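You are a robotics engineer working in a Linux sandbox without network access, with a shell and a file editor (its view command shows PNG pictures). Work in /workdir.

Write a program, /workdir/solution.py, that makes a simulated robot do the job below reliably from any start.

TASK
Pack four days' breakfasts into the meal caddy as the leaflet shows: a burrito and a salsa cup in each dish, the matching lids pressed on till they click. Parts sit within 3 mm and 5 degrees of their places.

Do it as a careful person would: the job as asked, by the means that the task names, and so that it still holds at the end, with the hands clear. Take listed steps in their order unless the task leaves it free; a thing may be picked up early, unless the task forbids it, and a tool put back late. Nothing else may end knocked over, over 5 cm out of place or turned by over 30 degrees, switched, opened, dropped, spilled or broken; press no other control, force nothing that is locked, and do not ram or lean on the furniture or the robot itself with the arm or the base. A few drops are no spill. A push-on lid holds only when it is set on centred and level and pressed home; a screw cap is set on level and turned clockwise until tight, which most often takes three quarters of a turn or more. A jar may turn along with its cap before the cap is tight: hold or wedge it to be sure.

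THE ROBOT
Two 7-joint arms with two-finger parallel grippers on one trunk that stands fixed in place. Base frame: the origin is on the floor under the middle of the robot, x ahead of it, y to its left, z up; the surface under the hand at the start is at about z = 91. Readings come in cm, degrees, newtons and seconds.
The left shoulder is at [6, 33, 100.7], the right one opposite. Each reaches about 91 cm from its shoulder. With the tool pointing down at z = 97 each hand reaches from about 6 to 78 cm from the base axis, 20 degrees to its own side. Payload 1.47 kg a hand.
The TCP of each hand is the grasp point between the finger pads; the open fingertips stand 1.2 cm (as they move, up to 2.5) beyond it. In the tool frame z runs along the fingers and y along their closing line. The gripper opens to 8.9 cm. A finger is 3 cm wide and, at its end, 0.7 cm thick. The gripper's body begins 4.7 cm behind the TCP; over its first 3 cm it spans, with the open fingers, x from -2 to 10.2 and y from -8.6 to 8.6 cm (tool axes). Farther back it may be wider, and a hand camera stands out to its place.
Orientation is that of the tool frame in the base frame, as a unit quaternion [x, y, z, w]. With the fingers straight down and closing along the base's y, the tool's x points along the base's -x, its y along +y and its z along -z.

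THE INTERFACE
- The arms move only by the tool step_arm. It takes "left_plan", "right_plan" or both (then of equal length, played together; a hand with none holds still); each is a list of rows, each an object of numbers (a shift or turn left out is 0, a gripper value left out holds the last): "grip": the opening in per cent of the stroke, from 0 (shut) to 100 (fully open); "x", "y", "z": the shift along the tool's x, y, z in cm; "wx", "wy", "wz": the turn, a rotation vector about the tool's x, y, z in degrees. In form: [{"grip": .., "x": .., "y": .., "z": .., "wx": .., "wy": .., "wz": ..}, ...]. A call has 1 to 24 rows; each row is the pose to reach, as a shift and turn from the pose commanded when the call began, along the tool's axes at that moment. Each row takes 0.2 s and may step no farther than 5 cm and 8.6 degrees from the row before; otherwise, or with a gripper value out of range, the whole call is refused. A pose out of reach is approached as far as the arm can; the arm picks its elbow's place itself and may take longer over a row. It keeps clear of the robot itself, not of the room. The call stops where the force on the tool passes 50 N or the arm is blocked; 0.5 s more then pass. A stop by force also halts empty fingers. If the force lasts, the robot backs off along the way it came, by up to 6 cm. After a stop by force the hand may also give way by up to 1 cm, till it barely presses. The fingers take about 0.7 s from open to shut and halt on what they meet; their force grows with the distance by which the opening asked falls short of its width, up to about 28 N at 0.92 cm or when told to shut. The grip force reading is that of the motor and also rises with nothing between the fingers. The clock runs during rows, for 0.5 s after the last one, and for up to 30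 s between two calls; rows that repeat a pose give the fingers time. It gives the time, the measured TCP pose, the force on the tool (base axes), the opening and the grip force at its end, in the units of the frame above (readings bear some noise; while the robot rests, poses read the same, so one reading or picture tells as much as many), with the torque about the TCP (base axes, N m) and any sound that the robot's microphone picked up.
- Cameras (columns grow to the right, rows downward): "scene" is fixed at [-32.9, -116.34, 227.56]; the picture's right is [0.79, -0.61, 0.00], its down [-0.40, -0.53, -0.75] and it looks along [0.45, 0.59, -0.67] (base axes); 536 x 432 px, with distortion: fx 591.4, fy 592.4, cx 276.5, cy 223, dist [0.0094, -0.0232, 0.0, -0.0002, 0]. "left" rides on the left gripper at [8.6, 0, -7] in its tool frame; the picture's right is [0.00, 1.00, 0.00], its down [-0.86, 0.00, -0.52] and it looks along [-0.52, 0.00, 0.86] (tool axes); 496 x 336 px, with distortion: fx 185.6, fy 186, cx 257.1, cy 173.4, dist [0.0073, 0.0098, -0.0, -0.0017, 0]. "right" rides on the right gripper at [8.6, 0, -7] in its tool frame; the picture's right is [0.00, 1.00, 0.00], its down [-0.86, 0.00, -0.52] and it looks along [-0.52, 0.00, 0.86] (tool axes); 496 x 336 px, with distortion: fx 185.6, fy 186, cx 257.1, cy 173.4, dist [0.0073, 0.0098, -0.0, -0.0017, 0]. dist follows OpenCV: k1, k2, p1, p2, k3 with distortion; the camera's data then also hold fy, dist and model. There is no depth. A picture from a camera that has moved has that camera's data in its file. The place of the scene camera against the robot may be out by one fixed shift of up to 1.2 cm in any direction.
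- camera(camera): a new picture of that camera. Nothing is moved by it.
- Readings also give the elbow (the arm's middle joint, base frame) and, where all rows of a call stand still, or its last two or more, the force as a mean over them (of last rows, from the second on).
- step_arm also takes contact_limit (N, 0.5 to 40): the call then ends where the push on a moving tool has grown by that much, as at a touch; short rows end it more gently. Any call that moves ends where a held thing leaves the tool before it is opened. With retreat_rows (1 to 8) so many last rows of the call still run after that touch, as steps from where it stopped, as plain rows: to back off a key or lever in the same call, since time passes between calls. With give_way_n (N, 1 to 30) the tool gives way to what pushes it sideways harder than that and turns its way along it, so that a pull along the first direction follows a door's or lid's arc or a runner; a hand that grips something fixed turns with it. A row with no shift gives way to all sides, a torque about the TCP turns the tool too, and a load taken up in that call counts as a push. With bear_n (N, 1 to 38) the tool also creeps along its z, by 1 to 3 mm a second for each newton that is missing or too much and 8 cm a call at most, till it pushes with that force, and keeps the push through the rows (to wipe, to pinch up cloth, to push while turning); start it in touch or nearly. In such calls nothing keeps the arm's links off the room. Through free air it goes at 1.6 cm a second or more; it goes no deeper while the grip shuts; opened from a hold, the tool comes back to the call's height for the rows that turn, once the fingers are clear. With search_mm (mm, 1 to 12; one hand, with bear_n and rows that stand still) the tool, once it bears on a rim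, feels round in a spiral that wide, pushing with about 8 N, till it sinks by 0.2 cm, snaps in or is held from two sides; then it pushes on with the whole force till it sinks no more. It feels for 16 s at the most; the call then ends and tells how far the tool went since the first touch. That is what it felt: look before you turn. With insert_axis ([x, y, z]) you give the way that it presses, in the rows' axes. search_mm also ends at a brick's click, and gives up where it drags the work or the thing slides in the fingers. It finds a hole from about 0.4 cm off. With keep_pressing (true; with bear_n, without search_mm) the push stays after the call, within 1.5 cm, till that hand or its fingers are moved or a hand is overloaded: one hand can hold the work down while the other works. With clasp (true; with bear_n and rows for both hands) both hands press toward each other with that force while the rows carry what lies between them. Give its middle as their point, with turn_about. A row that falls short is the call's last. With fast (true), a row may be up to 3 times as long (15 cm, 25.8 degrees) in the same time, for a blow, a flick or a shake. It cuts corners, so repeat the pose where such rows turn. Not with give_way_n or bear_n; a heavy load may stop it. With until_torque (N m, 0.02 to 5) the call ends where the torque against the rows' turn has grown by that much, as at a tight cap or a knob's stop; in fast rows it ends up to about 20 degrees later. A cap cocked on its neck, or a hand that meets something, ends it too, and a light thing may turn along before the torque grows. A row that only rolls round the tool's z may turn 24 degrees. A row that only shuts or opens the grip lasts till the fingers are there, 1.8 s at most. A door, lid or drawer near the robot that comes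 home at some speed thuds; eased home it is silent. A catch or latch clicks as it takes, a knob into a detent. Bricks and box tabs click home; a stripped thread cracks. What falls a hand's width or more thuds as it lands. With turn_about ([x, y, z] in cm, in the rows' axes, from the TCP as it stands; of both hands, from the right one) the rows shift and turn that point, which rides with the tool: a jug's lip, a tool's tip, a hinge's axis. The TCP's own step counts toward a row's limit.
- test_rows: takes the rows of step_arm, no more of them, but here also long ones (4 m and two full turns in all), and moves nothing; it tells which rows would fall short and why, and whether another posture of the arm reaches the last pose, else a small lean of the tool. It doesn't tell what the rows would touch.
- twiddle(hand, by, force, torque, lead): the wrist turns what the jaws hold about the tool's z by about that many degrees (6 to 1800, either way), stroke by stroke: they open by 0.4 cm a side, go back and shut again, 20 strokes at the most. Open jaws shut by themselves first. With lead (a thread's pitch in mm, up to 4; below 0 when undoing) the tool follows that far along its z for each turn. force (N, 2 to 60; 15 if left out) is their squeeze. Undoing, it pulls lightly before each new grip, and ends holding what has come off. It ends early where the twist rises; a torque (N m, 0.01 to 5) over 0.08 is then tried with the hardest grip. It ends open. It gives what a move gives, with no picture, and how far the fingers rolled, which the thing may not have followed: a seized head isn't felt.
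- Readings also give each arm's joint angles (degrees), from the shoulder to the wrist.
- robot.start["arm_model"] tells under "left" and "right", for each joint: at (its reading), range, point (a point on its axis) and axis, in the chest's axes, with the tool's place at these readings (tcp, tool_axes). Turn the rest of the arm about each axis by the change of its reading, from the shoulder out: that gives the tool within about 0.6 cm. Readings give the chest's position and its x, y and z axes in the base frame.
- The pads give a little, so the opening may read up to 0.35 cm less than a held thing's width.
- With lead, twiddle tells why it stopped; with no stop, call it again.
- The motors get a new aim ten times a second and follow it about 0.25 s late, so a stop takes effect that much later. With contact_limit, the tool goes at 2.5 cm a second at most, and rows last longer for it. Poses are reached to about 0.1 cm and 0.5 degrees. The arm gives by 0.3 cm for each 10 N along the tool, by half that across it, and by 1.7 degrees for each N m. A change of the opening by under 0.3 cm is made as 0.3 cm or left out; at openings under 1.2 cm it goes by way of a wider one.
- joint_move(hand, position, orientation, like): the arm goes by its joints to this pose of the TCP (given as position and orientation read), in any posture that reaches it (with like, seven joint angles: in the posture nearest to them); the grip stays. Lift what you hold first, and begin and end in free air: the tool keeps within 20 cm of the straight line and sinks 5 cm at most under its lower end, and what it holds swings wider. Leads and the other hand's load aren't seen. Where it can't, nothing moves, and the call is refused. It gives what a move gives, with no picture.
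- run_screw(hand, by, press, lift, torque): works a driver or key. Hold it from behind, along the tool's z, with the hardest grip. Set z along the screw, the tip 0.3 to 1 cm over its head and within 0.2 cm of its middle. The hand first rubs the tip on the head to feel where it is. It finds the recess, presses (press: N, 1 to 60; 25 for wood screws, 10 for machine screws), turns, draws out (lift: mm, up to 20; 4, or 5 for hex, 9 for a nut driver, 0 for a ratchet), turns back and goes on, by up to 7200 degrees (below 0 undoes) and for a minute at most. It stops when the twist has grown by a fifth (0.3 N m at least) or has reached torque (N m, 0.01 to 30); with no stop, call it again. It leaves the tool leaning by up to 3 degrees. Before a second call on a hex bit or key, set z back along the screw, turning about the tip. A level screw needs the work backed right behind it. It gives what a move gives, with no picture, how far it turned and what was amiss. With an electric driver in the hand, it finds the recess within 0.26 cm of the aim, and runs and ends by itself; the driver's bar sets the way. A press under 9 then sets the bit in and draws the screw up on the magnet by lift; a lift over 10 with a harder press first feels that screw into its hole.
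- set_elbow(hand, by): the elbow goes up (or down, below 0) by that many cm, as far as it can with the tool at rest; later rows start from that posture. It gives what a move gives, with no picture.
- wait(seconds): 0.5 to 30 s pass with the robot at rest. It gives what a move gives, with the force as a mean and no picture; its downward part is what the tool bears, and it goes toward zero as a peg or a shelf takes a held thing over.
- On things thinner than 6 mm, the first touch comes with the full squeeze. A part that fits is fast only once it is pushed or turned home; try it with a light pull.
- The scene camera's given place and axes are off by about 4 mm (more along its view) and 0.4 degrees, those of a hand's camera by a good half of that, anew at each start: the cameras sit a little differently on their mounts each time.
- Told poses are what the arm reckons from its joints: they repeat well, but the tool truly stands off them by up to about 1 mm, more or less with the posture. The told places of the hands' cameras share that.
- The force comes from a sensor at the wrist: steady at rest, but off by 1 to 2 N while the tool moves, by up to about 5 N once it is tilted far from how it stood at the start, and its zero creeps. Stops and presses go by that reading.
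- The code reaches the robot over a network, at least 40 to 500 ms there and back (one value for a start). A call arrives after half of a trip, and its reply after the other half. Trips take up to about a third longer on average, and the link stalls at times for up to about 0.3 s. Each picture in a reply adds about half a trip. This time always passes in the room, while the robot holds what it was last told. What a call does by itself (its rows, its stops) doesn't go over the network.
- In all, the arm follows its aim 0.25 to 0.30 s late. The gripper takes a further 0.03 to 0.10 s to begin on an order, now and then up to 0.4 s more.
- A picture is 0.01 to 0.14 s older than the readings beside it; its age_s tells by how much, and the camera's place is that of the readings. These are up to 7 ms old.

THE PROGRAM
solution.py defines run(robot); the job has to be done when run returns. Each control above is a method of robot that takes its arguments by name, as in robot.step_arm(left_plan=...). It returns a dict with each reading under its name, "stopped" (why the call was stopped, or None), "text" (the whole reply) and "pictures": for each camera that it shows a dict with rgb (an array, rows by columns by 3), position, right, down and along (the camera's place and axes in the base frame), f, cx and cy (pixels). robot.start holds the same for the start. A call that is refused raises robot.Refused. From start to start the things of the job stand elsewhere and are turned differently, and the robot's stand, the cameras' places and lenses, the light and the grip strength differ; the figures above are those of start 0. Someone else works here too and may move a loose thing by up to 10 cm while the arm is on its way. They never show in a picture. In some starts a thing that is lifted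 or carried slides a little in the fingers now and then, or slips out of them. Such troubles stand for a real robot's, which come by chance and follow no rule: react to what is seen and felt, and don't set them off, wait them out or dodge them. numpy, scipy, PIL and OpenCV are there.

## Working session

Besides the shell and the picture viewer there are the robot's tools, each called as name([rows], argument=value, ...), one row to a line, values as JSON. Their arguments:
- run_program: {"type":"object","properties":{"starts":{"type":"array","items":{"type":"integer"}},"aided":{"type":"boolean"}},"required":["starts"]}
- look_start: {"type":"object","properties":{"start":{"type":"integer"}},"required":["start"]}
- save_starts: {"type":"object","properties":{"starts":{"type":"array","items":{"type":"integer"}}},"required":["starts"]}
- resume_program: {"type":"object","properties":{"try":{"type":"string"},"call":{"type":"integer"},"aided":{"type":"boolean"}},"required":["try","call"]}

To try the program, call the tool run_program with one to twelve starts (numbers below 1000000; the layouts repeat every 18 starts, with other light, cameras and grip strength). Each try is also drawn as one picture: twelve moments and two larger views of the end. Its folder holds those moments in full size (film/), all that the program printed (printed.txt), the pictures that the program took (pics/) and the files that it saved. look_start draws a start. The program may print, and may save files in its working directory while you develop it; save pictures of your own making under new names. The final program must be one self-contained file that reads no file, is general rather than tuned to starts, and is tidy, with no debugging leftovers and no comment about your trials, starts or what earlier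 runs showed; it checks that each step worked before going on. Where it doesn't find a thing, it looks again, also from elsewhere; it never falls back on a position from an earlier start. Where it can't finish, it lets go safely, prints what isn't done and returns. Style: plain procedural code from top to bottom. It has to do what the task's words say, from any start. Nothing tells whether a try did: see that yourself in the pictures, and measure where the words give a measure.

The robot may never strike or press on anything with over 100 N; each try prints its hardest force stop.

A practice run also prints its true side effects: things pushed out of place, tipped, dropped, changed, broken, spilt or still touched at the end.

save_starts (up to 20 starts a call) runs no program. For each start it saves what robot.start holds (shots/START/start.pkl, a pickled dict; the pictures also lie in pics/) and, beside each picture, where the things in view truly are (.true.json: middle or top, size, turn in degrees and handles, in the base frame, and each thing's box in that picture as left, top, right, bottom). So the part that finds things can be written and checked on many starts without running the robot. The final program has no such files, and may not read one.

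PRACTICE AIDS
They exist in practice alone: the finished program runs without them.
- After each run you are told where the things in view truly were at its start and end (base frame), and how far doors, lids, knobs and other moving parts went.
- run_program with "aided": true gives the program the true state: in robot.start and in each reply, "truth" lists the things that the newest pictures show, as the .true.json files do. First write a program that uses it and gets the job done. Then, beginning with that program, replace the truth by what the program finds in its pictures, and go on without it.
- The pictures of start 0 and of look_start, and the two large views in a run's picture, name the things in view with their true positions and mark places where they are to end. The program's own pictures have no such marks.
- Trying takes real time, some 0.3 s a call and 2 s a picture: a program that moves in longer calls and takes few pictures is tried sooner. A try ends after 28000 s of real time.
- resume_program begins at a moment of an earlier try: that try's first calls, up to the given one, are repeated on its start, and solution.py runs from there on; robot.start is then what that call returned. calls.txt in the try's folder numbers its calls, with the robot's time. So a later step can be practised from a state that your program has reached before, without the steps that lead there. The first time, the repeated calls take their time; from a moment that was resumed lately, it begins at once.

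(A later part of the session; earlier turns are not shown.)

```bash
cd /workdir && cat src/c_motion.py
```

```text
# ---------------------------------------------------------------- moving

def tool_at(place, heading, tilt):
    """The tool pointing down with its camera toward the heading, leant so that the camera rises."""
    return frame(place, (0, 0, heading)) @ frame(turn=(0, -tilt, 0)) @ frame(turn=(180, 0, 0))


def tool_now(hand):
    """The tool's pose as last read, less the steady offset between the readings and the pictures."""
    pose, error = tool_read(hand), np.median(world["offsets"][hand][-12:], 0)
    return frame(pose[:3, 3] - error[:3], -error[3:]) @ shifted(pose, *-pose[:3, 3])


def shoulder(hand):
    return np.array([6, 33 * SIDE[hand], 100.7])


def bearing(hand, tools):
    way = tools[..., :3, 3] - shoulder(hand)
    return np.degrees(np.arctan2(way[..., 1], way[..., 0]))


def wrist_roll(hand, tools):
    """About what the last joint reads with the tool in these poses."""
    return SIDE[hand] * wrapped(yaw_of(tools) + 180 - bearing(hand, tools))


def spare_reach(hand, tools):
    """How much farther the arm could stretch."""
    axis = tools[..., :3, 2]
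    way = shoulder(hand) - tools[..., :3, 3] + 24.68 * axis
    along = (way * axis).sum(-1)
    return 64.88 - np.hypot(along, norm(way - along[..., None] * axis, axis=-1) - 7.6)


def within_reach(hand, pose, spare):
    """That pose, drawn toward the shoulder till the arm has this much reach to spare."""
    while spare_reach(hand, pose) < spare:
        pose = shifted(pose, *0.01 * (shoulder(hand) - pose[:3, 3])[:2])
    return pose


def path_through(hand, stops, step, turn=7.5):
    """Poses from the first stop through the others, with the wrist turning the way it can."""
    poses = []
    for a, b, length in zip(stops, stops[1:], np.broadcast_to(step, len(stops) - 1)):
        swing = bearing(hand, b) - bearing(hand, a) + SIDE[hand] * (wrist_roll(hand, b) - wrist_roll(hand, a))
        lean = offset(frame(turn=(0, 0, swing)) @ a, b)[3:]
        way = b[:3, 3] - a[:3, 3]
        count = int(max(norm(way) / length, np.hypot(swing, norm(lean)) / turn)) + 1
        for share in np.arange(1, count + 1) / count:
            poses.append(frame(turn=(0, 0, swing * share)) @ a @ frame(turn=lean * share))
            poses[-1][:3, 3] = a[:3, 3] + way * share
    return poses


def rows_for(hand, poses, gap=None):
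    grip = {} if gap is None else {"grip": float(min(100, 100 * gap / STROKE))}
    steps = [offset(tool_now(hand), pose).tolist() for pose in poses]
    return {hand + "_plan": [dict(zip(("x", "y", "z", "wx", "wy", "wz"), step), **grip) for step in steps]}


def attempt(label, action, *arguments):
    """Runs an action; prints what went wrong and gives False if it fails."""
    try:
        action(*arguments)
        return True
    except (RuntimeError, world["robot"].Refused) as trouble:
        print(label + ":", trouble)
        return False


def note(reply):
    """Keeps the readings of a reply; raises RuntimeError if the move went wrong."""
    world["reading"], held, stop = reply, world["held"], reply["stopped"] or ""
    world["clicked"] |= "snap" in str(reply.get("heard"))
    world["popped"] |= "pop" in str(reply.get("heard"))
    if held:
        held["pose"] = tool_now(world["hand"]) @ world["in hand"]
    if "left the tool" in stop and held:
        held["lost"], held["dropped"], world["held"] = True, True, None
        raise RuntimeError("it slipped out of the fingers")
    if any("out of reach" in key for key in reply):
        raise RuntimeError("the arm fell short")
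    if stop and "as much as was asked" not in stop and "left the tool" not in stop:
        raise RuntimeError(stop)


def move(hand, stops, gap=None, step=4.5, **options):
    """Takes the tool through the stops; False if it ends early at a touch."""
    poses = path_through(hand, [tool_now(hand)] + stops, step)
    for first in range(0, len(poses), 24):
        note(world["robot"].step_arm(**rows_for(hand, poses[first:first + 24], gap), **options))
        if world["reading"]["stopped"]:
            return False
    return True


def draw_up(hand, height):
    """Lifts the empty hand; a first call may end as soon as the fingers come off what they touched."""
    goal = within_reach(hand, raised(tool_now(hand), height), 0.3)
    if not move(hand, [goal]):
        move(hand, [goal])


def set_gap(hand, *gaps):
    """Moves the fingers alone through these openings; gives the one that they reach and their force."""
    note(world["robot"].step_arm(**{hand + "_plan": [{"grip": float(100 * gap / STROKE)} for gap in gaps]}))
    return world["reading"][hand + "_finger_gap"], world["reading"][hand + "_grip_force"]


def in_reach(hand, stops):
    poses = path_through(hand, [tool_now(hand)] + stops, 200, 75)
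    return "every row is in reach" in world["robot"].test_rows(**rows_for(hand, poses[:24]))["text"]


def distance_to(thing, points):
    """How far points are from a thing: below 0 inside it, and infinite if they are well away."""
    local = (points - thing["pose"][:3, 3]) @ thing["pose"][:3, :3]
    near = (np.abs(local) < np.add(SIZES[thing["kind"]], 3)).all(-1)
    rows, distance = boxes(thing["kind"]), np.full(near.shape, np.inf)
    beyond = np.abs(local[near][:, None] - rows[:, :3]) - rows[:, 3:]
    distance[near] = (norm(np.maximum(beyond, 0), axis=2) + np.minimum(beyond.max(2), 0)).min(1)
    return distance


def clearance(points, *leave_out):
    """How far each point is from the counter, the wall, the leaflet and the things."""
    x, y = world["leaflet"]
    up, back = points[..., 2] - COUNTER, points[..., 0] - x
    leaflet = np.maximum(0.5 * up - 0.866 * back - 1, np.abs(points[..., 1] - y) - 24)
    room = np.minimum(np.minimum(up, 18 - back), np.maximum(leaflet, up - 28))
    low, high = points.reshape(-1, 3).min(0), points.reshape(-1, 3).max(0)
    for thing in others(*leave_out):
        place = thing["pose"][:3, 3]
        if norm(np.clip(place, low, high) - place) < norm(np.add(SIZES[thing["kind"]], 3)):
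            room = np.minimum(room, distance_to(thing, points))
    return room


def foot_points(kind):
    w, l, h = SIZES[kind]
    return grid(np.linspace(-w, w, 3), np.linspace(-l, l, 9), (0, h))


def route(hand, start, end, gap, load=None, in_hand=None):
    """Stops from start to end that keep the hand in reach, and it and its load clear of all else."""
    points = hand_points(gap)
    if load:
        points = np.r_[points, carried(in_hand, foot_points(load["kind"]))]
    best, best_room = None, -np.inf
    detours = grid((0, 1, 2, 4, 7, 11, 16), (0, 3, 6, 10, 15, 20))
    for up, back in detours[np.argsort(detours @ (3, 1))]:
        stops = [start.copy(), end.copy()]
        for stop in stops:
            stop[0, 3] = min(stop[0, 3], max(start[0, 3], end[0, 3]) - back)
            stop[2, 3] = max(stop[2, 3], min(start[2, 3], end[2, 3]) + up)
        stops = [within_reach(hand, stop, 0.3) for stop in stops]
        poses = np.array(path_through(hand, [start] + stops + [end], 2))
        rooms = clearance(carried(poses, points), load).min(1)
        rooms = np.minimum(rooms, 1.2 + 4 * spare_reach(hand, poses))
        room = rooms.min() - np.maximum(1.2 - rooms, 0).sum() / 20
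        if room > best_room + 0.05:
            best, best_room = stops, room
        if best_room > 1.15:
            break
    return [stop for stop, own in zip(best, (start, end)) if not np.allclose(stop, own)] + [end]


def travel(hand, end, gap=None):
    opening = world["reading"][hand + "_finger_gap"] if gap is None else gap
    move(hand, route(hand, tool_now(hand), end, opening, world["held"], world["in hand"]), gap)


def straighten(hand, pose):
    """Goes to a pose in free air by the joints, into a posture with the elbow over the arm's line."""
    like = [float(-SIDE[hand] * bearing(hand, pose)), -15, 0, 110, 0, 60, float(wrist_roll(hand, pose))]
    try:
        note(world["robot"].joint_move(hand=hand, position=pose[:3, 3].tolist(), like=like,
                                       orientation=Rotation.from_matrix(pose[:3, :3]).as_quat().tolist()))
    except world["robot"].Refused:
        move(hand, [pose])


def park(hand):
    rest = tool_at((44, 48 * SIDE[hand], COUNTER + 25), 0, 31)
    if norm(offset(tool_now(hand), rest)) > 2:
        if attempt(hand + " hand", travel, hand, rest) or tool_now(hand)[2, 3] > COUNTER + 15:
            straighten(hand, rest)
        else:
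            raise RuntimeError("the " + hand + " hand can't make way")


def make_way_for(hand):
    park("left" if hand == "right" else "right")


def snapshot(hand):
    return make_view(hand, world["robot"].camera(camera=hand)["pictures"][hand])


def look_down_on(hand, x, y, height):
    """A picture from straight above that spot, or as near to it as the arm safely gets."""
    pose = tool_at((np.clip(x - 4, 32, world["leaflet"][0] - 2), y, COUNTER + height), 0, 31)
    make_way_for(hand)
    travel(hand, within_reach(hand, pose, 4), None if world["held"] else STROKE)
    return snapshot(hand)


# ---------------------------------------------------------------- planning grips

# The width between the pads, how much less is asked for in turn till they hold, and for each way of
# gripping how high above the foot the fingers end and how far above that they bear.
GRIPS = {"dish": (5.4, [0.5], {0.6: 1.1}), "burrito": (4.24, [0.11, 0.18, 0.3, 0.42], {1.1: 0.7, 1.75: 0.3}),
         "cup": (4.38, [0.25, 0.4], {2.15: 1.1}), "lid": (5.4, [0.45], {1.25: 1.1})}
GRIPS_ON_EDGE = {"dish": (2.2, [0.3, 0.6], {1.4: 1.1}), "lid": (3.4, [0.3, 0.6], {2.3: 1.1}),
                 "burrito": (4.3, np.arange(0.05, 1, 0.12), {1.1: 0.7, 1.5: 0.5})}
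GRIPS_ON_BACK = {"dish": (5.4, [0.2, 0.4], {0.4: 1.1}), "lid": (5.9, [0.2, 0.4, 0.7], {1.5: 1.4}),
                 "burrito": (4.3, np.arange(0.1, 0.7, 0.12), {0.7: 1.1}), "cup": (4.2, [0.1, 0.35, 0.6], {0.3: 0.4})}
TILTS = (-20, -10, 0, 10, 18, 25, 32, 39, 46, 53)


def is_on_back(roll):
    return abs(roll) > 135


def hold_for(kind, roll):
    return (GRIPS_ON_BACK if is_on_back(roll) else GRIPS_ON_EDGE if roll else GRIPS)[kind]


def grips_for(kind, roll):
    """Tool poses in the frame of a part that lies so, as an array by turn about the vertical and by style,
    and the styles: tilt along the part, shift along it, height of the fingers' ends, and lean across it.

    A part on its back is taken by one end, with the tool tilted outward to turn it end over end."""
    if (kind, roll) not in world["grips"]:
        width, _, depths = hold_for(kind, roll)
        shifts = {"cup": [0], "burrito": (0, -2.5, 2.5)}.get(kind, (0, -2.5, 2.5, -6, 6))
        styles, end = grid(TILTS, shifts, list(depths), [0]), 0
        if is_on_back(roll):
            styles, end = grid((32, 39, 46, 53, 60), [0], list(depths), [0]), min(3 - SIZES[kind][1], 0)
        elif kind != "cup":
            styles = np.r_[styles, grid((0, 18, 32), [0], [min(depths)], (-13, 13))]
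        poses = []
        for tilt, shift, low, lean in styles:
            pose, slope = tool_at((0, 0, 0), 90, tilt), np.tan(np.radians(max(abs(tilt), 0.01)))
            side = 1 if tilt >= 0 else -1
            ahead = min(depths[low] / slope, 3 * np.hypot(1, slope) - depths[low] * slope)
            corner = (0, end + shift - side * (ahead - depths[low] * slope) / 2, low)
            pose[:3, 3] = corner - pose[:3, :3] @ (-1.5 * side, 0, fingertip(width))
            pivot = frame((np.sign(lean) * (width / 2 - 0.8), 0, low))
            poses.append(pivot @ frame(turn=(0, lean, 0)) @ inv(pivot) @ pose)
        spins = np.array([frame(turn=(0, 0, a)) for a in range(0, 360, 15 if kind == "cup" else 180)])
        world["grips"][kind, roll] = about_middle(kind, (0, -roll, 0)) @ spins[:, None] @ np.array(poses), styles
    return world["grips"][kind, roll]


def opening_for(thing, tool, width):
    """The widest useful opening at which the fingers fit in beside the thing."""
    for margin in (1.6, 1.2, 0.9):
        if clearance(carried(tool, hand_points(width + margin)), thing).min() > 0.25 * margin:
            return width + margin
    return width + 0.6


def grip_costs(thing, roll, pose, in_caddy=False, with_room=True):
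    """How awkward each grip for that roll is with the thing in this pose, by hand, turn and style."""
    kind = thing["kind"]
    grips, styles = grips_for(kind, roll)
    tilt, shift, low, lean = styles.T
    tools = pose @ grips
    if in_caddy and kind == "burrito":
        tools[..., 2, 3] += 2.2 - low
    slant = np.degrees(np.arccos(np.clip(-tools[..., 2, 2], -1, 1)))
    makeshift = (lean != 0) | (shift != 0) & (kind == "burrito")
    cost = (slant / 22) ** 2 + np.where(slant > 80, np.inf, 0) + (tilt < 0) + np.abs(shift) + 12 * (low - low.min())
    cost = cost + 10 * np.abs(tools[..., 2, 1]) + np.where(makeshift, np.inf if in_caddy else 9, 0)
    if with_room:
        way_in = np.array([raised(tools, height) for height in ((0,) if is_level(pose) else (0, 2.5, HOVER))])
        room = clearance(carried(way_in, hand_points(hold_for(kind, roll)[0] + 0.6)), thing).min((0, -1))
        cost = cost + 12 * ramp(room, 0.35, -0.15) + 300 * ramp(room, -0.15, -2)
    costs = []
    for hand, side in SIDE.items():
        spare, wrist = spare_reach(hand, raised(tools, HOVER + 1)), np.abs(wrist_roll(hand, tools))
        strain = 4 * ramp(spare, 3.5, 0.7) + 4 * ramp(spare, 40, 48) + wrist / 150 + (wrist / 112) ** 4
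        strain += 10 * ramp(side * tools[..., 1, 3], -22, -40)
        costs.append(cost + np.where((spare < 0.7) | (spare > 48) | (wrist > 168), np.inf, strain))
    return np.array(costs)


def plans_to(thing, start, goal, in_caddy, with_room=True):
    """Ways of taking a thing from start to goal in one go, the easiest first; varied after mishaps."""
    kind, roll = thing["kind"], roll_of(thing["kind"], start)
    grips = grips_for(kind, roll)[0]
    taking = grip_costs(thing, roll, start, False, with_room)
    taking += 6 * max(thing["mishaps"] - 1, 0) * np.random.default_rng(thing["mishaps"]).random(taking.shape)
    cost = taking[:, :, None] + grip_costs(thing, roll, goal, in_caddy, with_room)[:, None]
    if kind != "cup":
        cost[:, (0, 1), (1, 0)] += 9 if kind == "burrito" and not roll else np.inf
    plans = []
    for hand, take, put, style in zip(*np.unravel_index(np.argsort(cost, None)[:10 if with_room else 1], cost.shape)):
        grip = grips[0 if kind == "cup" else take, style]
        plans.append({"cost": cost[hand, take, put, style], "hand": list(SIDE)[hand], "grip": grip, "roll": roll,
                      "start": start @ grips[take, style] @ inv(grip), "spin": grips[put, style] @ inv(grip),
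                      "spot": None if in_caddy else goal, "width": hold_for(kind, roll)[0]})
    return plans


def on_counter(feet, inset=-2):
    low, high = world["counter"]
    return ((feet[..., :2] > low + inset) & (feet[..., :2] < high - inset)).all((-2, -1))


def free_spots(thing, roll=0):
    """Poses on the bare counter with room round them, if possible more for a rolled part; the nearest first."""
    yaws = [0] if thing["kind"] == "cup" and not roll else range(0, 360, 30)
    low, high = world["counter"]
    cells = grid(np.arange(low[0] + 3, high[0], 3), np.arange(low[1] + 3, high[1], 3))
    spots = np.array([frame((x, y, COUNTER), (0, 0, yaw)) for x, y in cells for yaw in yaws])
    feet = carried(spots, foot_points(thing["kind"])[::2] * (1.5, 1.05, 0) + (0, 0, 2))
    room = clearance(feet, thing).min(-1)
    free = on_counter(feet) & (room > 0.9) & (clearance(feet - (0, 0, 1), thing).min(-1) > 0.9)
    for wish in (on_counter(feet, 1), room > 1.9, on_counter(feet, 5)) if roll else ():
        if (free & wish).sum() >= 6:
            free &= wish
    return sorted(spots[free], key=lambda spot: apart(spot, thing["pose"]))


def leanings(kind, roll):
    """Poses on a spot in which a rolled part can be set down so that it tips toward upright."""
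    _, l, h = SIZES[kind]
    if not roll:
        return [np.eye(4)]
    if not is_on_back(roll):
        poses = [about_middle(kind, (0, roll - np.clip(roll, -55, 55), 0))]
    elif kind == "cup":
        poses = [about_middle(kind, (90, 0, 0))]
    else:
        poses = [frame((0, end * (h / 2 - l), 0), (75 * end, 0, 0)) @ frame((0, end * (l - h / 2), -h / 2))
                 for end in (1, -1)]
    return [shifted(pose, z=0.5 - carried(pose, foot_points(kind))[:, 2].min()) for pose in poses]


def plans_by_way_of_counter(thing):
    """Plans for setting a thing down where a second grip can take it to its place."""
    def legs(spot, leaning, with_room):
        first = plans_to(thing, thing["pose"], spot @ leaning, False, with_room)[0]
        second = plans_to(thing, spot @ leaning if kind == "cup" else spot, place_of(thing), True, with_room)[0]
        detour = apart(spot, thing["pose"]) + apart(spot, place_of(thing))
        return {**first, "cost": first["cost"] + min(second["cost"], 25 if roll else np.inf) + detour / 30 + 12}

    kind, roll = thing["kind"], roll_of(thing["kind"], thing["pose"])
    spots = [spot for spot in free_spots(thing, roll) if norm(offset(thing["pose"], spot) / (6, 6, 6, 40, 40, 40)) > 1]
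    ways = sorted(product(spots, leanings(kind, roll)), key=lambda way: legs(*way, False)["cost"])
    return [legs(*way, True) for way in ways[:400 if thing["dropped"] else 25]]


def goal_of(thing, plan):
    return (place_of(thing) if plan["spot"] is None else plan["spot"]) @ plan["spin"]


def choose_plan(thing):
    """The easiest plan that the arm says it can follow.

    A rolled part goes by way of the counter, and so does a lid that hides what it lies on."""
    plans = plans_to(thing, thing["pose"], place_of(thing), True)
    if plans[0]["roll"] or thing["kind"] == "lid" and lies_on_top(thing):
        plans = []
    for second_round in (False, True):
        if second_round or not plans or plans[0]["cost"] > 14:
            plans = sorted(plans[:10] + plans_by_way_of_counter(thing), key=lambda plan: plan["cost"])
        for plan in (p for p in plans[:14] + plans[20::12] if p["cost"] < 130):
            hand, gap = plan["hand"], plan["width"]
            take, put = plan["start"] @ plan["grip"], goal_of(thing, plan) @ plan["grip"]
            above = raised(take, HOVER)
            make_way_for(hand)
            if in_reach(hand, route(hand, tool_now(hand), above, gap) + [take]
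                        + route(hand, above, raised(put, HOVER), gap, thing, inv(plan["grip"])) + [put]):
                return plan
            park(hand)
    thing["lost"] = True
    raise RuntimeError("no grip can reach it")


def fingertips_on(thing, height, gap, headings):
    """The hand and tool pose that best set the fingertips on a thing's middle, at that height."""
    choices, half = [], SIZES[thing["kind"]][2] / 2
    for heading, tilt in grid(headings, (0, 15, 25, 35, 45, 52)):
        tool = tool_at(thing["pose"][:3] @ (0, 0, half, 1) + (0, 0, height - half), heading, tilt)
        tool = tool @ frame((1.5 * (tilt > 0), 0, -fingertip(gap)))
        room = clearance(carried(tool, hand_points(gap)), thing).min()
        for hand in SIDE:
            cost = (tilt / 22) ** 2 + norm(offset(tool_now(hand), tool)) / 20
            cost += 50 * (room < -0.2 or abs(wrist_roll(hand, tool)) > 155)
            choices.append((cost + 3 * max(3.5 - spare_reach(hand, raised(tool, 3)), 0), hand, tool))
    return min(choices, key=lambda choice: choice[0])[1:]


def way_out(thing):
    """The level shift that best frees a part with no room for the fingers or for lifting, if any.

    A lid that lies aslant is drawn toward its raised side."""
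    start, height = thing["pose"], SIZES[thing["kind"]][2]
    girth = foot_points(thing["kind"])[::2] * (0.75 if thing["kind"] == "cup" else 1) + (0, 0, height / 2)

    def awkwardness(pose):
        at_handle = distance_to(the("caddy"), carried(shifted(pose, z=4.2 - height / 2), girth)).min() < 0.1
        return grip_costs(thing, roll_of(thing["kind"], pose), pose).min() + 30 * at_handle

    best, best_cost = np.zeros(3), awkwardness(start) - 6
    if best_cost < (24 if thing["kind"] == "lid" and lies_on_top(thing) else 10):
        return best
    if thing["kind"] == "lid" and 0.67 < start[2, 2] < 0.94:
        return -2.5 * start[:3, 2] * (1, 1, 0) / norm(start[:2, 2])
    may_roll_off = thing["kind"] == "burrito" and lies_on_top(thing)
    for length, angle in grid((2.5, 5, 8), range(0, 360, 180 if may_roll_off else 45)):
        way = frame(turn=(0, 0, yaw_of(start) + angle))[:3, 1] * length
        swept = carried(start, girth) + np.linspace(0, 1, 7)[:, None, None] * way
        rooms = clearance(swept, thing).min(1)
        if on_counter(swept[-1]) and rooms.min() > min(rooms[0], 0.3) - 0.15:
            cost = awkwardness(shifted(start, *way)) + length - min(rooms[-1], 1)
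            if cost < best_cost:
                best, best_cost = way, cost
    return best
```

```bash
cd /workdir && cat src/b_vision.py | head -400
```

```text
# ---------------------------------------------------------------- pictures

def camera_pose(picture):
    axes = np.c_[picture["right"], picture["down"], picture["along"]]
    return frame(picture["position"], Rotation.from_matrix(axes).as_rotvec(degrees=True))


def tool_read(hand):
    turn = Rotation.from_quat(world["reading"][hand + "_orientation"]).as_rotvec(degrees=True)
    return frame(world["reading"][hand + "_position"], turn)


def locate(view):
    """Gives a view the pose of the tool that took it, and keeps how far off that the tool was read."""
    view["tool"] = camera_pose(view) @ inv(world["told mount"][view["hand"]])
    error = offset(view["tool"], view["read"]).reshape(2, 3) @ view["tool"][:3, :3].T
    world["offsets"][view["hand"]].append(error.ravel())
    return view


def make_view(hand, picture):
    """A picture freed of its colour cast, with the pose of the tool that took it."""
    rgb = picture["rgb"].astype(np.float32)
    top, low = rgb.max(2), rgb.min(2)
    grey = rgb[(top - low < 0.25 * top) & (low > 70) & (top < 250)]
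    cast = np.median(grey / grey.mean(1, keepdims=True), 0) if len(grey) else np.float32(1)
    return locate({**picture, "hand": hand, "image": np.minimum(rgb * cast.max() / cast, 255),
                   "gap": world["reading"][hand + "_finger_gap"], "read": tool_read(hand)})


def eye_of(view):
    return view["tool"] @ world["mount"][view["hand"]]


def pixels(view, points):
    """Where points in the camera's frame show; far outside for those that can't."""
    depth = np.maximum(points[:, 2], 1e-3)
    x, y = np.clip(points[:, 0] / depth, -3, 3), np.clip(points[:, 1] / depth, -3, 3)
    k1, k2, p1, p2, k3 = view["dist"]
    r2 = x * x + y * y
    gain = np.maximum(1 + r2 * (k1 + r2 * (k2 + r2 * k3)), 0.7)
    return np.c_[view["f"] * (x * gain + 2 * p1 * x * y + p2 * (r2 + 2 * x * x)) + view["cx"],
                 view["fy"] * (y * gain + p1 * (r2 + 2 * y * y) + 2 * p2 * x * y) + view["cy"]]


def in_frame(view, spots, border=3):
    return ((spots > border) & (spots < np.array(view["rgb"].shape[1::-1]) - 1 - border)).all(-1)


def sample(image, spots):
    return cv2.remap(image, spots.astype(np.float32), None, cv2.INTER_LINEAR, borderMode=cv2.BORDER_REPLICATE)


def hidden(eye, points, screens):
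    """Which points lie behind any of the screens (pairs of a pose and its boxes)."""
    result = np.zeros(len(points), bool)
    for pose, rows in screens:
        back = inv(pose)
        start = carried(back, eye[None, :3, 3])
        rays = (carried(back, points) - start + 1e-9)[:, None]
        middle, half = (rows[:, :3] - start) / rays, rows[:, 3:] / np.abs(rays)
        enter, leave = (middle - half).max(2), (middle + half).min(2)
        result |= ((enter < leave) & (enter < 1) & (leave > 0)).any(1)
    return result


def screens_for(thing, view):
    result = [(t["pose"], boxes(t["kind"], True)) for t in others(thing)]
    return result + [(view["tool"], hand_boxes(view["gap"]))]


def backdrop(thing, view):
    """A screen halfway to the camera that covers a thing: no edge of the same colour shows against it."""
    nearer = shifted(thing["pose"], *(eye_of(view) - thing["pose"])[:3, 3] / 2)
    return nearer, boxes(thing["kind"]) / 2 + (0, 0, 0, 0.1, 0.1, 0.1)


def flat_patch(view, pose, xs, ys, z, screens=None):
    """The picture redrawn on a grid in a pose's level z, and which cells of it are in sight."""
    points, eye = carried(pose, grid(xs, ys, [z])), eye_of(view)
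    spots = pixels(view, carried(inv(eye), points))
    seen = in_frame(view, spots, 1)
    seen[seen] = ~hidden(eye, points[seen], screens or [(view["tool"], hand_boxes(view["gap"]))])
    return sample(view["image"], spots.reshape(len(xs), len(ys), 2)), seen.reshape(len(xs), len(ys))


def tint(rgb, colour):
    """How strongly pixels show a colour; a fall by 0.45 makes an edge."""
    top = rgb.max(-1) + 12
    a = (rgb[..., 0] - (rgb[..., 1] + rgb[..., 2]) / 2) / top
    b = (rgb[..., 1] - rgb[..., 2]) * 0.866 / top
    hue, depth = np.degrees(np.arctan2(b, a)), np.hypot(a, b)
    if colour == "white":
        return 9 * np.log(rgb.min(-1) + 12)
    if colour == "black":
        return -1.3 * np.log(np.clip(top, 50, 150)) - 2 * ramp(depth, 0.2, 0.6)
    if colour == "cream":
        warm = ramp(np.abs(wrapped(hue - 45)), 45, 28) * ramp(0.34 * a + 0.94 * b, 0.015, 0.095)
        return 1.4 * np.minimum(warm + ramp(rgb[..., 0], 230, 250), 1) * ramp(depth, 0.45, 0.3)
    depth = np.maximum(depth * ramp(np.abs(wrapped(hue - HUES[colour.split()[-1]])), 36, 20) - 0.03, 0)
    return np.log1p(depth / 0.06) if colour in HUES else 8 * depth


# ---------------------------------------------------------------- fitting outlines

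def outline_samples(view, to_camera, points):
    """Points every few pixels along a convex part's outline (camera frame), and their directions."""
    points = carried(to_camera, points)
    if points[:, 2].min() < 1:
        return np.zeros((0, 3)), np.zeros((0, 3))
    flat = points[:, :2] / points[:, 2:]
    first = cv2.convexHull(flat.astype(np.float32), returnPoints=False)[:, 0]
    second = np.roll(first, -1)
    ends = np.r_[0, np.cumsum(norm(flat[second] - flat[first], axis=1) * view["f"])]
    way = np.arange(1, ends[-1], 3.0)
    side = np.searchsorted(ends, way, "right") - 1
    share = (way - ends[side]) / np.diff(ends)[side]
    a, b = points[first[side]], points[second[side]]
    share = share * a[:, 2] / (share * a[:, 2] + (1 - share) * b[:, 2])
    return a + share[:, None] * (b - a), b - a


def find_edges(view, spots, normals, colour, radius):
    """How many pixels outward of each spot the colour ends (nan: nowhere), and where it runs on."""
    steps = np.arange(-np.ceil(radius.max()) - 3, np.ceil(radius.max()) + 3.1, 0.5)
    lines = spots[:, None] + steps[:, None] * normals[:, None]
    along = (normals[:, ::-1] * (1, -1))[:, None]
    rgb = sum(sample(view["image"], lines + k * along) for k in (-1, 0, 1)) / 3
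    level = uniform_filter1d(tint(rgb, colour), 3, axis=1)
    fall = np.maximum(level[:, 2:-10], level[:, 4:-8]) - np.minimum(level[:, 9:-3], level[:, 11:-1])
    away = np.abs(steps[6:-6]) / radius[:, None]
    best = np.argmax(np.sqrt(np.maximum(fall, 0)) * (1 - 0.3 * away ** 2) * (away <= 1), 1)
    rows = np.arange(len(spots))
    found = fall[rows, best] > 0.45
    best = best + 6
    if colour not in ("black", "white"):
        rgb = rgb - rgb.mean(-1, keepdims=True)
    contrast = rgb[rows, best - 3] - rgb[rows, best + 4]
    slope = -gaussian_filter1d((rgb * contrast[:, None]).sum(-1), 1, axis=1, order=1)
    best = best + np.argmax(slope[rows[:, None], best[:, None] + np.arange(-4, 4)], 1) - 4
    before, peak, after = (slope[rows, best + k] for k in (-1, 0, 1))
    fine = np.clip((before - after) / np.minimum(2 * (before - 2 * peak + after), -1e-6), -1, 1)
    runs_on = (level[:, len(steps) // 2 - 2:len(steps) // 2 + 7].min(1) > 0.8) & (colour.split()[-1] in HUES)
    return np.where(found, steps[best] + fine / 2, np.nan), runs_on


def observe(parts, pose, view, screens, reach):
    """Compares outlines with a picture. Per visible sample: the miss in pixels, the pixels per cm,
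    its say, whether the colour runs on, and how it moves with the thing and with the camera."""
    eye = eye_of(view)
    to_camera = inv(eye) @ pose
    samples = [outline_samples(view, to_camera, part[0]) for part in parts]
    part = np.repeat(np.arange(len(parts)), [len(s[0]) for s in samples])
    points, ways = (np.vstack([s[k] for s in samples]) for k in (0, 1))
    seen = in_frame(view, pixels(view, points))
    seen[seen] = ~hidden(eye, carried(eye, points[seen]), screens)
    part, points, ways = part[seen], points[seen], ways[seen]
    spots = pixels(view, points)
    normals = (pixels(view, points + 1e-3 * ways) - spots)[:, ::-1] * (1, -1)
    normals /= norm(normals, axis=1, keepdims=True) + 1e-12
    push = np.c_[normals, -(normals * points[:, :2]).sum(1) / points[:, 2]] * view["f"] / points[:, 2:]
    scale = norm(push, axis=1)
    miss, runs_on = np.zeros(len(part)), np.zeros(len(part), bool)
    colours = np.array([p[1] for p in parts])[part]
    for colour in set(colours):
        rows = colours == colour
        length = {"white": min(reach, 0.3), "cream": max(reach, 0.3)}.get(colour, reach)
        radius = np.clip(scale[rows] * length, 2, 25)
        miss[rows], runs_on[rows] = find_edges(view, spots[rows], normals[rows], colour, radius)
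    local = push @ to_camera[:3, :3]
    return {"miss": miss, "scale": scale, "say": np.array([p[2] for p in parts])[part], "runs on": runs_on,
            "rough": scale * np.where(colours == "cream", 0.2, 0.25 if view["hand"] in world["dazzled"] else 0.05),
            "weight": np.where(colours == "white", 0.2 if reach < 0.45 else 0.0, 1.0),
            "by thing": np.c_[local, np.radians(np.cross(carried(inv(to_camera), points), local))],
            "by camera": -np.c_[push, np.radians(np.cross(points, push))]}


def observe_thing(thing, pose, views, reach):
    seen = []
    for view in views:
        screens = [s for s in screens_for(thing, view)[:-1] if apart(s[0], pose) < 30]
        screens.append((view["tool"], hand_boxes(view["gap"])))
        if thing["kind"] == "caddy":
            screens.append((pose, boxes("caddy", True)))
        if thing["kind"] == "cup":
            screens.append((pose, np.array([(0, 0, 3.15, 2.15, 2.15, 0.25)])))
        if thing["kind"] == "lid":
            screens.append((pose, np.array([(0, 0, 2.2, 2.62, 9.1, 1.05)])))
        if thing["kind"] == "burrito" and thing["dropped"]:
            screens += [backdrop(t, view) for t in others(thing) if t["kind"] == "burrito"]
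        parts = thing["faces"]
        if thing["kind"] == "cup" and pose[2, 2] < 0.7:
            from_behind = offset(pose, eye_of(view))[2] < 5
            parts = [(points, colour, 1) for points, colour, _ in parts[int(from_behind):]]
        seen.append(observe(parts, pose, view, screens, reach))
    return {key: np.concatenate([s[key] for s in seen]) for key in seen[0]}


def robust_step(slopes, seen, reach, drift, slack):
    """The change that best removes the misses, outliers aside, held back by the slack allowed."""
    found = np.isfinite(seen["miss"])
    slopes, miss = slopes[found], seen["miss"][found]
    spread = np.maximum(np.maximum(reach * seen["scale"] / 2, seen["rough"]), 0.6)[found]
    stiff = 1 / np.square(slack)
    step = np.zeros(len(stiff))
    for _ in range(4):
        weights = 0.5 * seen["weight"][found] / (1 + ((miss - slopes @ step) / spread) ** 2)
        step = np.linalg.solve(slopes.T * weights @ slopes + np.diag(stiff),
                               slopes.T * weights @ miss - stiff * drift)
    return step


def share_of(seen, marked, counted=True):
    """The share of an outline's counted samples that are marked: least and most over all directions."""
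    ways = seen["by thing"][:, :2]
    ways = ways / (norm(ways, axis=1, keepdims=True) + 1e-9) * np.sqrt(seen["say"] * counted)[:, None]
    return eigh(ways[marked].T @ ways[marked], ways.T @ ways + 2 * np.eye(2))[0]


def doubt(thing, view):
    """How much of a thing's outline is plainly missing from a picture, in the worst direction."""
    seen = observe_thing(thing, thing["pose"], [view], 0.45)
    return share_of(seen, np.isnan(seen["miss"]) & ~seen["runs on"], seen["weight"] > 0)[1]


def fit(thing, pose, views, slack, reach):
    """Moves a pose till the thing's outlines lie on the pictures' edges; also gives the share that do."""
    prior = pose
    while True:
        seen = observe_thing(thing, pose, views, reach)
        step = robust_step(seen["by thing"], seen, reach, offset(prior, pose), slack)
        pose = pose @ frame(step[:3], step[3:])
        if reach < 0.2:
            miss = np.nan_to_num(seen["miss"] - seen["by thing"] @ step, nan=99)
            return pose, share_of(seen, np.abs(miss) < 0.9 + seen["rough"])[0]
        reach *= 0.6


def level_slack(shift, turn):
    return np.array([shift, shift, 1e-3, 1e-3, 1e-3, turn])


def free_slack(thing):
    return np.array([2, 2, 1, 10, 0.1 if thing["kind"] == "burrito" else 10, 10])


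def match_readings(views):
    """Takes each told mount halfway between what is read before and after the hand has turned about."""
    for hand in SIDE:
        told = world["told mount"][hand]
        steps = [offset(told, inv(view["read"]) @ camera_pose(view)) for view in views if view["hand"] == hand]
        step = np.median(steps[1:], 0) / 2
        world["told mount"][hand] = world["mount"][hand] = told @ frame(step[:3], step[3:])
        world["offsets"][hand] = []
    for view in views:
        locate(view)


def calibrate(views, reaches):
    """Finds how the cameras truly sit, from the fingers and from things seen in several pictures."""
    things = [t for t in others() if t["kind"] not in ("burrito", "tray")]
    slack = np.concatenate([[0.4] * 3 + [0.25] * 3] * 2 + [level_slack(1, 3)] * len(things))
    for reach in reaches:
        blocks, slopes = [], []
        for view in views:
            knuckles = np.array([(0, 0, fingertip(view["gap"]) - 4, 2, 9, 1.2)])
            seen = [observe(finger_faces(view["gap"]), view["tool"], view, [(view["tool"], knuckles)], reach)]
            seen += [observe_thing(t, t["pose"], [view], reach) for t in things]
            for index, block in enumerate(seen):
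                slope = np.zeros((len(block["miss"]), len(things) + 2, 6))
                slope[:, list(SIDE).index(view["hand"])] = block["by camera"]
                if index:
                    slope[:, index + 1] = block["by thing"]
                slopes.append(slope.reshape(-1, len(slack)))
            blocks += seen
        drift = np.zeros(len(slack))
        drift[:12] = np.concatenate([offset(world["told mount"][h], world["mount"][h]) for h in SIDE])
        seen = {key: np.concatenate([b[key] for b in blocks]) for key in blocks[0]}
        steps = robust_step(np.vstack(slopes), seen, reach, drift, slack).reshape(-1, 6)
        for hand, step in zip(SIDE, steps):
            world["mount"][hand] = world["mount"][hand] @ frame(step[:3], step[3:])
        for thing, step in zip(things, steps[2:]):
            thing["pose"] = thing["pose"] @ frame(step[:3], step[3:])


# ---------------------------------------------------------------- finding things

CELL = 0.35
MAP_X, MAP_Y = np.arange(15, 100, CELL), np.arange(-90, 90, CELL)


def colour_map(views, colour, z):
    """How much each spot at this height shows a colour, over all the views that see it."""
    total, count = 0.02, 0.1
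    for view in views:
        kept = view.setdefault("maps", {})
        if z not in kept:
            rgb, seen = flat_patch(view, np.eye(4), MAP_X, MAP_Y, z)
            kept[z] = rgb[seen].astype(np.uint8), seen
        rgb, seen = kept[z]
        shown = np.zeros(seen.shape, np.float32)
        shown[seen] = ramp(tint(rgb.astype(np.float32), colour), 0.4, 1.3)
        total, count = total + shown, count + seen
    return (total / count).astype(np.float32)


def proposals(thing, views, rise, number, edge_on=False):
    """Upright poses at which the colours in the views look most like the thing, or like its long edge."""
    groups = [(colour_map(views, colour, round(COUNTER + rise + z, 1)), points / CELL, weight)
              for colour, z, points, weight in probes(thing["kind"], thing["colour"], edge_on)]
    yaws = {"cup": [0], "caddy": range(0, 360, 3)}.get(thing["kind"], range(0, 180, 5))
    found = [np.zeros((0, 4))]
    for shown, points, weight in groups[:None if thing["kind"] == "caddy" else 1:2]:
        glare = (cv2.blur(shown, (25, 25)) > 0.7) & (thing["colour"] == "cream")
        seeds = np.argwhere((shown > 0.4) & ~glare)
        seeds = seeds[np.random.default_rng(0).permutation(len(seeds))[:2500]]
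        for yaw in yaws if len(seeds) else ():
            turn = frame(turn=(0, 0, yaw))[:2, :2]
            middles = seeds - turn @ points[0]
            score = sum(w * sample(m, (middles[:, None] + p @ turn.T)[..., ::-1]).mean(1) for m, p, w in groups)
            found.append(np.c_[score, middles * CELL + (MAP_X[0], MAP_Y[0]), np.full(len(score), yaw)])
    found = np.vstack(found)
    for other in others(thing):
        if other["colour"] == thing["colour"]:
            local = (found[:, 1:3] - other["pose"][:2, 3]) @ other["pose"][:2, :2]
            found[(np.abs(local) < SIZES[other["kind"]][:2]).all(1), 0] -= 0.5 + (other["kind"] == thing["kind"])
    poses, found = [], found[found[:, 0] > 0.15]
    while len(found) and len(poses) < number:
        _, x, y, yaw = found[np.argmax(found[:, 0])]
        poses.append(frame((x, y, COUNTER + rise), (0, 0, yaw)))
        found = found[norm(found[:, 1:3] - (x, y), axis=1) > 2.5]
    return poses


def divider_sense(dish, view):
    """Above 0 where the picture shows the dish's divider at the end that its pose says."""
    ys = np.arange(3, 4.61, 0.1)
    marks = []
    for end in (1, -1):
        rgb, seen = flat_patch(view, dish["pose"], np.linspace(-1.6, 1.6, 9), end * ys, 2.15,
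                               screens_for(dish, view))
        if seen.all(1).sum() < 4:
            return 0.0
        profile = np.median(np.log(rgb[seen.all(1)].sum(-1) + 30), 0)
        marks.append(np.std(profile - np.polyval(np.polyfit(ys, profile, 1), ys)))
    return marks[0] - marks[1]


def print_sense(lid, view):
    """Above 0 where the day on a lid reads the way that its pose says."""
    rgb, seen = flat_patch(view, lid["pose"], np.linspace(-1.95, 1.95, 78), np.linspace(1.1, -1.1, 44), 3.41)
    if not seen.all() or lid["pose"][2, 2] < 0.7:
        return 0.0
    ink = np.ascontiguousarray(rgb.mean(-1).T) * (-1 if lid["colour"] == "yellow" else 1)
    word = cv2.putText(np.zeros((120, 300), np.uint8), DAYS[lid["day"]], (20, 95), cv2.FONT_HERSHEY_SIMPLEX, 3, 255, 11)
    x, y, w, h = cv2.boundingRect(word)
    likeness = np.zeros(2)
    for width, height in grid(range(58, 75, 4), (18, 21, 24)).astype(int):
        sized = np.pad(cv2.resize(word[y:y + h, x:x + w], (width, height), interpolation=cv2.INTER_AREA), 2)
        sized = cv2.GaussianBlur(sized.astype(np.float32), (0, 0), 1.5)
        both = [cv2.matchTemplate(ink, s.copy(), cv2.TM_CCOEFF_NORMED).max() for s in (sized, sized[::-1, ::-1])]
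        likeness = np.maximum(likeness, both)
    return likeness[0] - likeness[1]


def skin(burrito, view):
    """A map of the brown spots round and along a burrito, weighted by how well they show, and the weights."""
    angle, y = grid(np.radians(np.arange(0, 360, 4)), np.linspace(-4, 4, 57)).T
    outward, eye = np.c_[np.sin(angle), 0 * y, np.cos(angle)], eye_of(view)
    points = carried(burrito["pose"], outward * (2.05, 0, 1.85) + np.outer(y, (0, 1, 0)) + (0, 0, 1.8))
    rays, spots = (eye[:3, 3] - points) @ burrito["pose"][:3, :3], pixels(view, carried(inv(eye), points))
    weights = ramp((outward * rays).sum(1) / norm(rays, axis=1), 0.3, 0.6) * (15 / norm(rays, axis=1)) ** 2
    weights *= in_frame(view, spots) & ~hidden(eye, points, screens_for(burrito, view))
    brown = np.log(sample(view["image"], spots.reshape(90, 57, 2)) + 5) @ (0.5, 0, -1)
    brown = np.clip(brown - median_filter(brown, (1, 13)), -0.01, 0.05)
    return np.array([brown - brown.mean(1, keepdims=True), np.ones((90, 57))]) * weights.reshape(90, 57)


def find_roll(burrito, views):
    """Rolls a burrito's pose till its spots fall on those seen before; if none do, it lies on its back."""
    burrito["pose"] = burrito["pose"] @ about_middle("burrito", (0, -roll_of("burrito", burrito["pose"]), 0))
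    total, weights = sum(skin(burrito, view) for view in views)
    shown, weights = total / (weights + 1e-6), weights / (weights.sum() + 1e-6)
    known = np.array([world["skin"][0] / (world["skin"][1] + 0.05), np.minimum(world["skin"][1], 1)])
    best = (0.42, 180, 1)
    for way, roll, slip in grid((1, -1), range(-120, 121, 4), range(-3, 4)).astype(int):
        marks, sure = np.roll(known[:, ::way, ::way], (roll // 4, slip), (1, 2))
        both = sure * weights
        powers = (both * marks ** 2).sum() * (both * shown ** 2).sum() + 1e-18
        best = max(best, ((both * marks * shown).sum() * np.sqrt(both.sum() / powers) + abs(roll) / 600, roll, way))
    roll = about_middle("burrito", (0, 30 * round(best[1] / 32), 0))
    burrito["pose"] = burrito["pose"] @ roll @ frame(turn=(0, 0, 90 - 90 * best[2]))


def orient(thing, views):
    """Turns the pose of a loose part end for end, or rolls that of a burrito, as the pictures have it."""
    if thing["kind"] == "burrito" and thing["dropped"]:
        find_roll(thing, views)
    elif thing["kind"] == "burrito":
        world["skin"] += sum(skin(thing, view) for view in views)
```

```bash
cd /workdir && cat src/b_vision.py | tail -n +401
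```

```text
    sense = {"dish": divider_sense, "lid": print_sense}.get(thing["kind"])
    if sense and not thing["packed"]:
        thing["sense"] += sum(sense(thing, view) for view in views)
        if thing["sense"] < 0:
            thing["pose"], thing["sense"] = thing["pose"] @ frame(turn=(0, 0, 180)), -thing["sense"]


def nearest_views(views, pose, number=3):
    return sorted(views, key=lambda view: apart(view["tool"], pose))[:number]


def is_taken(thing, pose):
    """Whether a part in this pose would be where another one that looks like it already is."""
    solid, middle = ("burrito", "cup"), carried(pose, grid([0], [0], (0.8, 1.8, 2.8)))
    rivals = [t for t in others(thing) if t["kind"] in solid and thing["kind"] in solid
              or t["kind"] == "lid" and t["colour"] == thing["colour"] and not (t["handled"] or thing["handled"])]
    return any(distance_to(rival, middle).min() < (1.3 if is_level(pose) else 0.5) for rival in rivals)


def find(thing, views, least_share=0.55):
    """Looks for a thing that stands upright, at its last place or anywhere else in the views."""
    best, best_share = None, least_share
    last = [] if thing["pose"] is None else [thing["pose"]]
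    for guess in last + proposals(thing, views, 0.4 * (thing["kind"] == "burrito"), 5):
        for view in nearest_views(views, guess):
            if best_share < 0.75:
                pose, share = fit(thing, levelled(thing, guess), [view], level_slack(2, 10), 1.1)
                if share > best_share and not is_taken(thing, pose):
                    best, best_share = pose, share
    return settle(thing, best, views)


def fallen_guesses(thing, views):
    """Poses to try for a fallen part: upright on whatever it may lie, then on its side and on its back."""
    kind, (w, _, h) = thing["kind"], SIZES[thing["kind"]]
    guesses = [] if thing["pose"] is None else [shifted(levelled(thing, thing["pose"]), z=0.7), thing["pose"]]
    guesses += [pose for rise in (0.4, 2.1, 3.5) for pose in proposals(thing, views, rise, 2)]
    if kind == "cup":
        turns = [(78, yaw) for yaw in range(0, 360, 60)] + [(135, yaw) for yaw in range(0, 360, 90)] + [(180, 0)]
        guesses += [pose @ frame((0, 0, 1.4), (0, 0, yaw)) @ about_middle(kind, (tilt, 0, 0))
                    for rise in (-1.4, 0.4, 2.1) for pose in proposals(thing, views, rise, 1) for tilt, yaw in turns]
    elif kind == "burrito":
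        between_dishes = grid((-8.6, 0, 8.6), np.arange(-8, 5, 2), [2])
        guesses += [the("caddy")["pose"] @ frame(place) for place in between_dishes]
    else:
        guesses += [pose @ frame((0, 0, h), (0, side * roll, 0)) @ frame((side * w, 0, -0.4 if kind == "lid" else -1.1))
                    for rise in (0.4, 2.1, 5) for pose in proposals(thing, views, rise, 2, True)
                    for side, roll in grid((1, -1), (45, 90, 135, 175))]
    return guesses


def likelihood(thing, pose, views):
    """What speaks for a pose beside its outlines: that it is upright, or that a divider or label shows there."""
    if thing["kind"] == "dish" and pose[2, 2] > 0.9:
        divider = np.mean([divider_sense({**thing, "pose": pose}, view) for view in views])
        return 0.05 + 0.15 * ramp(abs(divider), 0.04, 0.09)
    if thing["kind"] != "lid":
        return 0.05 * pose[2, 2]
    patches = [flat_patch(view, pose, (-1.2, 0, 1.2), (-1.1, 1.1), 3.38) for view in views]
    return 0.3 * np.mean([ramp(tint(rgb, thing["colour"]), 0.1, 0.7) * seen for rgb, seen in patches]) - 0.15


def find_fallen(thing, views):
    """Looks for a part that may lie any way round, or aslant on others."""
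    best, best_score = None, 0.65
    for guess in fallen_guesses(thing, views):
        pose, share = fit(thing, guess, views, free_slack(thing), 1.3)
        if share > 0.12:
            pose, share = fit(thing, pose, views, free_slack(thing), 1.3)
        lowest = carried(pose, np.vstack([face[0] for face in thing["faces"]]))[:, 2].min() - COUNTER
        score = share + likelihood(thing, pose, views)
        if score > best_score and -0.5 < lowest < 7 and not is_taken(thing, pose):
            best, best_score = pose, score
    if best is not None and best[2, 2] > 0.97:
        pose, share = fit(thing, levelled(thing, best), views, level_slack(1, 5), 0.6)
        if share + likelihood(thing, pose, views) > best_score - 0.07:
            best = pose
    return settle(thing, best, views)


def settle(thing, pose, views):
    """Notes where a thing was found, if anywhere; what is packed goes along with the caddy."""
    if pose is None:
        return False
    if thing["packed"] and apart(pose, thing["pose"]) < 1:
        if apart(pose, views[-1]["tool"]) < 8:
            thing["pose"] = pose
        return True
    if thing["kind"] == "caddy":
        for part in (t for t in world["things"] if t["packed"]):
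            part["pose"] = pose @ inv(thing["pose"]) @ part["pose"]
    ahead = (1, 0, 0) if thing["pose"] is None else thing["pose"][:3, 1]
    if thing["kind"] == "burrito" and pose[:3, 1] @ ahead < 0:
        pose = pose @ frame(turn=(0, 0, 180))
    if thing["pose"] is None or norm(offset(thing["pose"], pose)[[0, 1, 5]] * (1, 1, 0.1)) > 1:
        thing["sense"] = 0.0
    thing.update(pose=pose, lost=False, packed=False)
    orient(thing, nearest_views(views, pose))
    return True


def follow(thing, view):
    """Brings a thing's pose up to date where a picture shows it well; False if it doesn't."""
    slack = level_slack(0.2, 1.5) if is_level(thing["pose"]) else free_slack(thing) / 10
    pose, share = fit(thing, thing["pose"], [view], slack, 0.4)
    close = apart(pose, view["tool"]) < SIZES[thing["kind"]][0] + 8
    if share > 0.5 and (close or apart(pose, thing["pose"]) > 0.3 and not thing["packed"]):
        thing["pose"] = pose
    return share > 0.5


def take_in(view, *leave_out):
    """Updates the things near the hand from a new picture, and finds those that were moved."""
    if view["hand"] in world["dazzled"]:
        return
    caddy = the("caddy")
    near = [t for t in others(*leave_out) if apart(t["pose"], view["tool"]) < max(SIZES[t["kind"]]) + 14]
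    shown = [follow(t, view) for t in near]
    missed = [t for t, shows in zip(near, shown) if not shows and doubt(t, view) > 0.7]
    steady = any(shows for t, shows in zip(near, shown) if t["packed"] or t is caddy)
    if not steady and any(t["packed"] or t is caddy for t in missed):
        caddy["lost"] = not find(caddy, [view])
    for thing in missed:
        if thing is not caddy and (steady or not thing["packed"]):
            thing["lost"] = not thing["packed"]
            find(thing, [view])


def fit_in_fingers(thing, view):
    """The pose in which a held thing shows, if it can only have slid and tipped between the pads.

    A lid may or may not give in the grip; of the poses that fit, the least moved one is taken."""
    start = view["tool"] @ world["in hand"] @ inv(world["bias"])
    top = frame((0, 0, SIZES[thing["kind"]][2]))
    loose = np.array([0.05, 1, 1, 10 if thing["kind"] == "dish" else 4, 0.1, 0.5])
    guesses = [(0.19, 0, 0, 0), (0.7, 0, 0, 0)] + list(grid([0.9], (0, -1.2, 1.2), (0, -0.8), (0, -9, 9, -20, 20)))
    unsqueezed, best, best_score = thing["faces"], None, 0.35
    for count, (reach, along, up, pitch) in enumerate(guesses):
        for squeeze in (0.97, 1) if thing["kind"] == "lid" else (1,):
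            thing["faces"] = [(points * (squeeze, 1, 1), colour, say) for points, colour, say in unsqueezed]
            pose, share = fit(thing, start @ frame((0, along, up), (pitch, 0, 0)), [view], loose, reach)
            moved = np.abs(offset(start @ top, pose @ top)[1:4]) @ (0.5, 0.1, 0.01)
            score = share - min(moved, 0.2) - 0.1 * (count > 1)
            if score > best_score and norm(offset(start, pose)[:3]) < 2.5:
                best, best_score = pose, score
        if count and best_score > 0.5:
            break
    thing["faces"] = unsqueezed
    return best


def follow_held(thing, view):
    """Takes into account how a thing has slid in the fingers since they shut on it."""
    pose = fit_in_fingers(thing, view)
    if pose is not None:
        middle = frame((0, 0, 1.8 if thing["kind"] == "burrito" else SIZES[thing["kind"]][2]))
        _, along, up, pitch, _, _ = offset(view["tool"] @ world["in hand"] @ middle, pose @ world["bias"] @ middle)
        pitch *= abs(pitch) > {"dish": 0.9, "lid": 2.6}.get(thing["kind"], 6)
        if pitch or np.hypot(along, up) > 0.2:
            world["in hand"] = world["in hand"] @ middle @ frame((0, along, up), (pitch, 0, 0)) @ inv(middle)
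            thing["pose"] = view["tool"] @ world["in hand"]


def find_leaflet(views):
    """The foot of the leaning leaflet: the plane on which the print in two views falls together."""
    ys, best = np.arange(-50, 50, 0.4), (0.0, None)
    for x in np.arange(58, 92, 0.5):
        prints = []
        for view in views:
            rgb, seen = flat_patch(view, frame((x, 0, COUNTER), (0, -60, 0)), np.arange(1, 12, 0.4), ys, 0)
            grey = np.log(rgb.mean(-1) + 20)
            prints.append((cv2.GaussianBlur(grey, (0, 0), 1) - cv2.GaussianBlur(grey, (0, 0), 3)) * seen)
        shared, power = (cv2.blur(p, (9, 9)) for p in (prints[0] * prints[1], prints[0] ** 2 + prints[1] ** 2))
        agree = np.clip(2 * shared / (power + 0.002), 0, 1) ** 2
        along = np.convolve(np.sqrt(agree[5:].mean(0)), np.ones(100), "same")
        if along.max() > best[0]:
            best = (along.max(), (x, ys[along > 0.98 * along.max()].mean()))
    return best[1]
```

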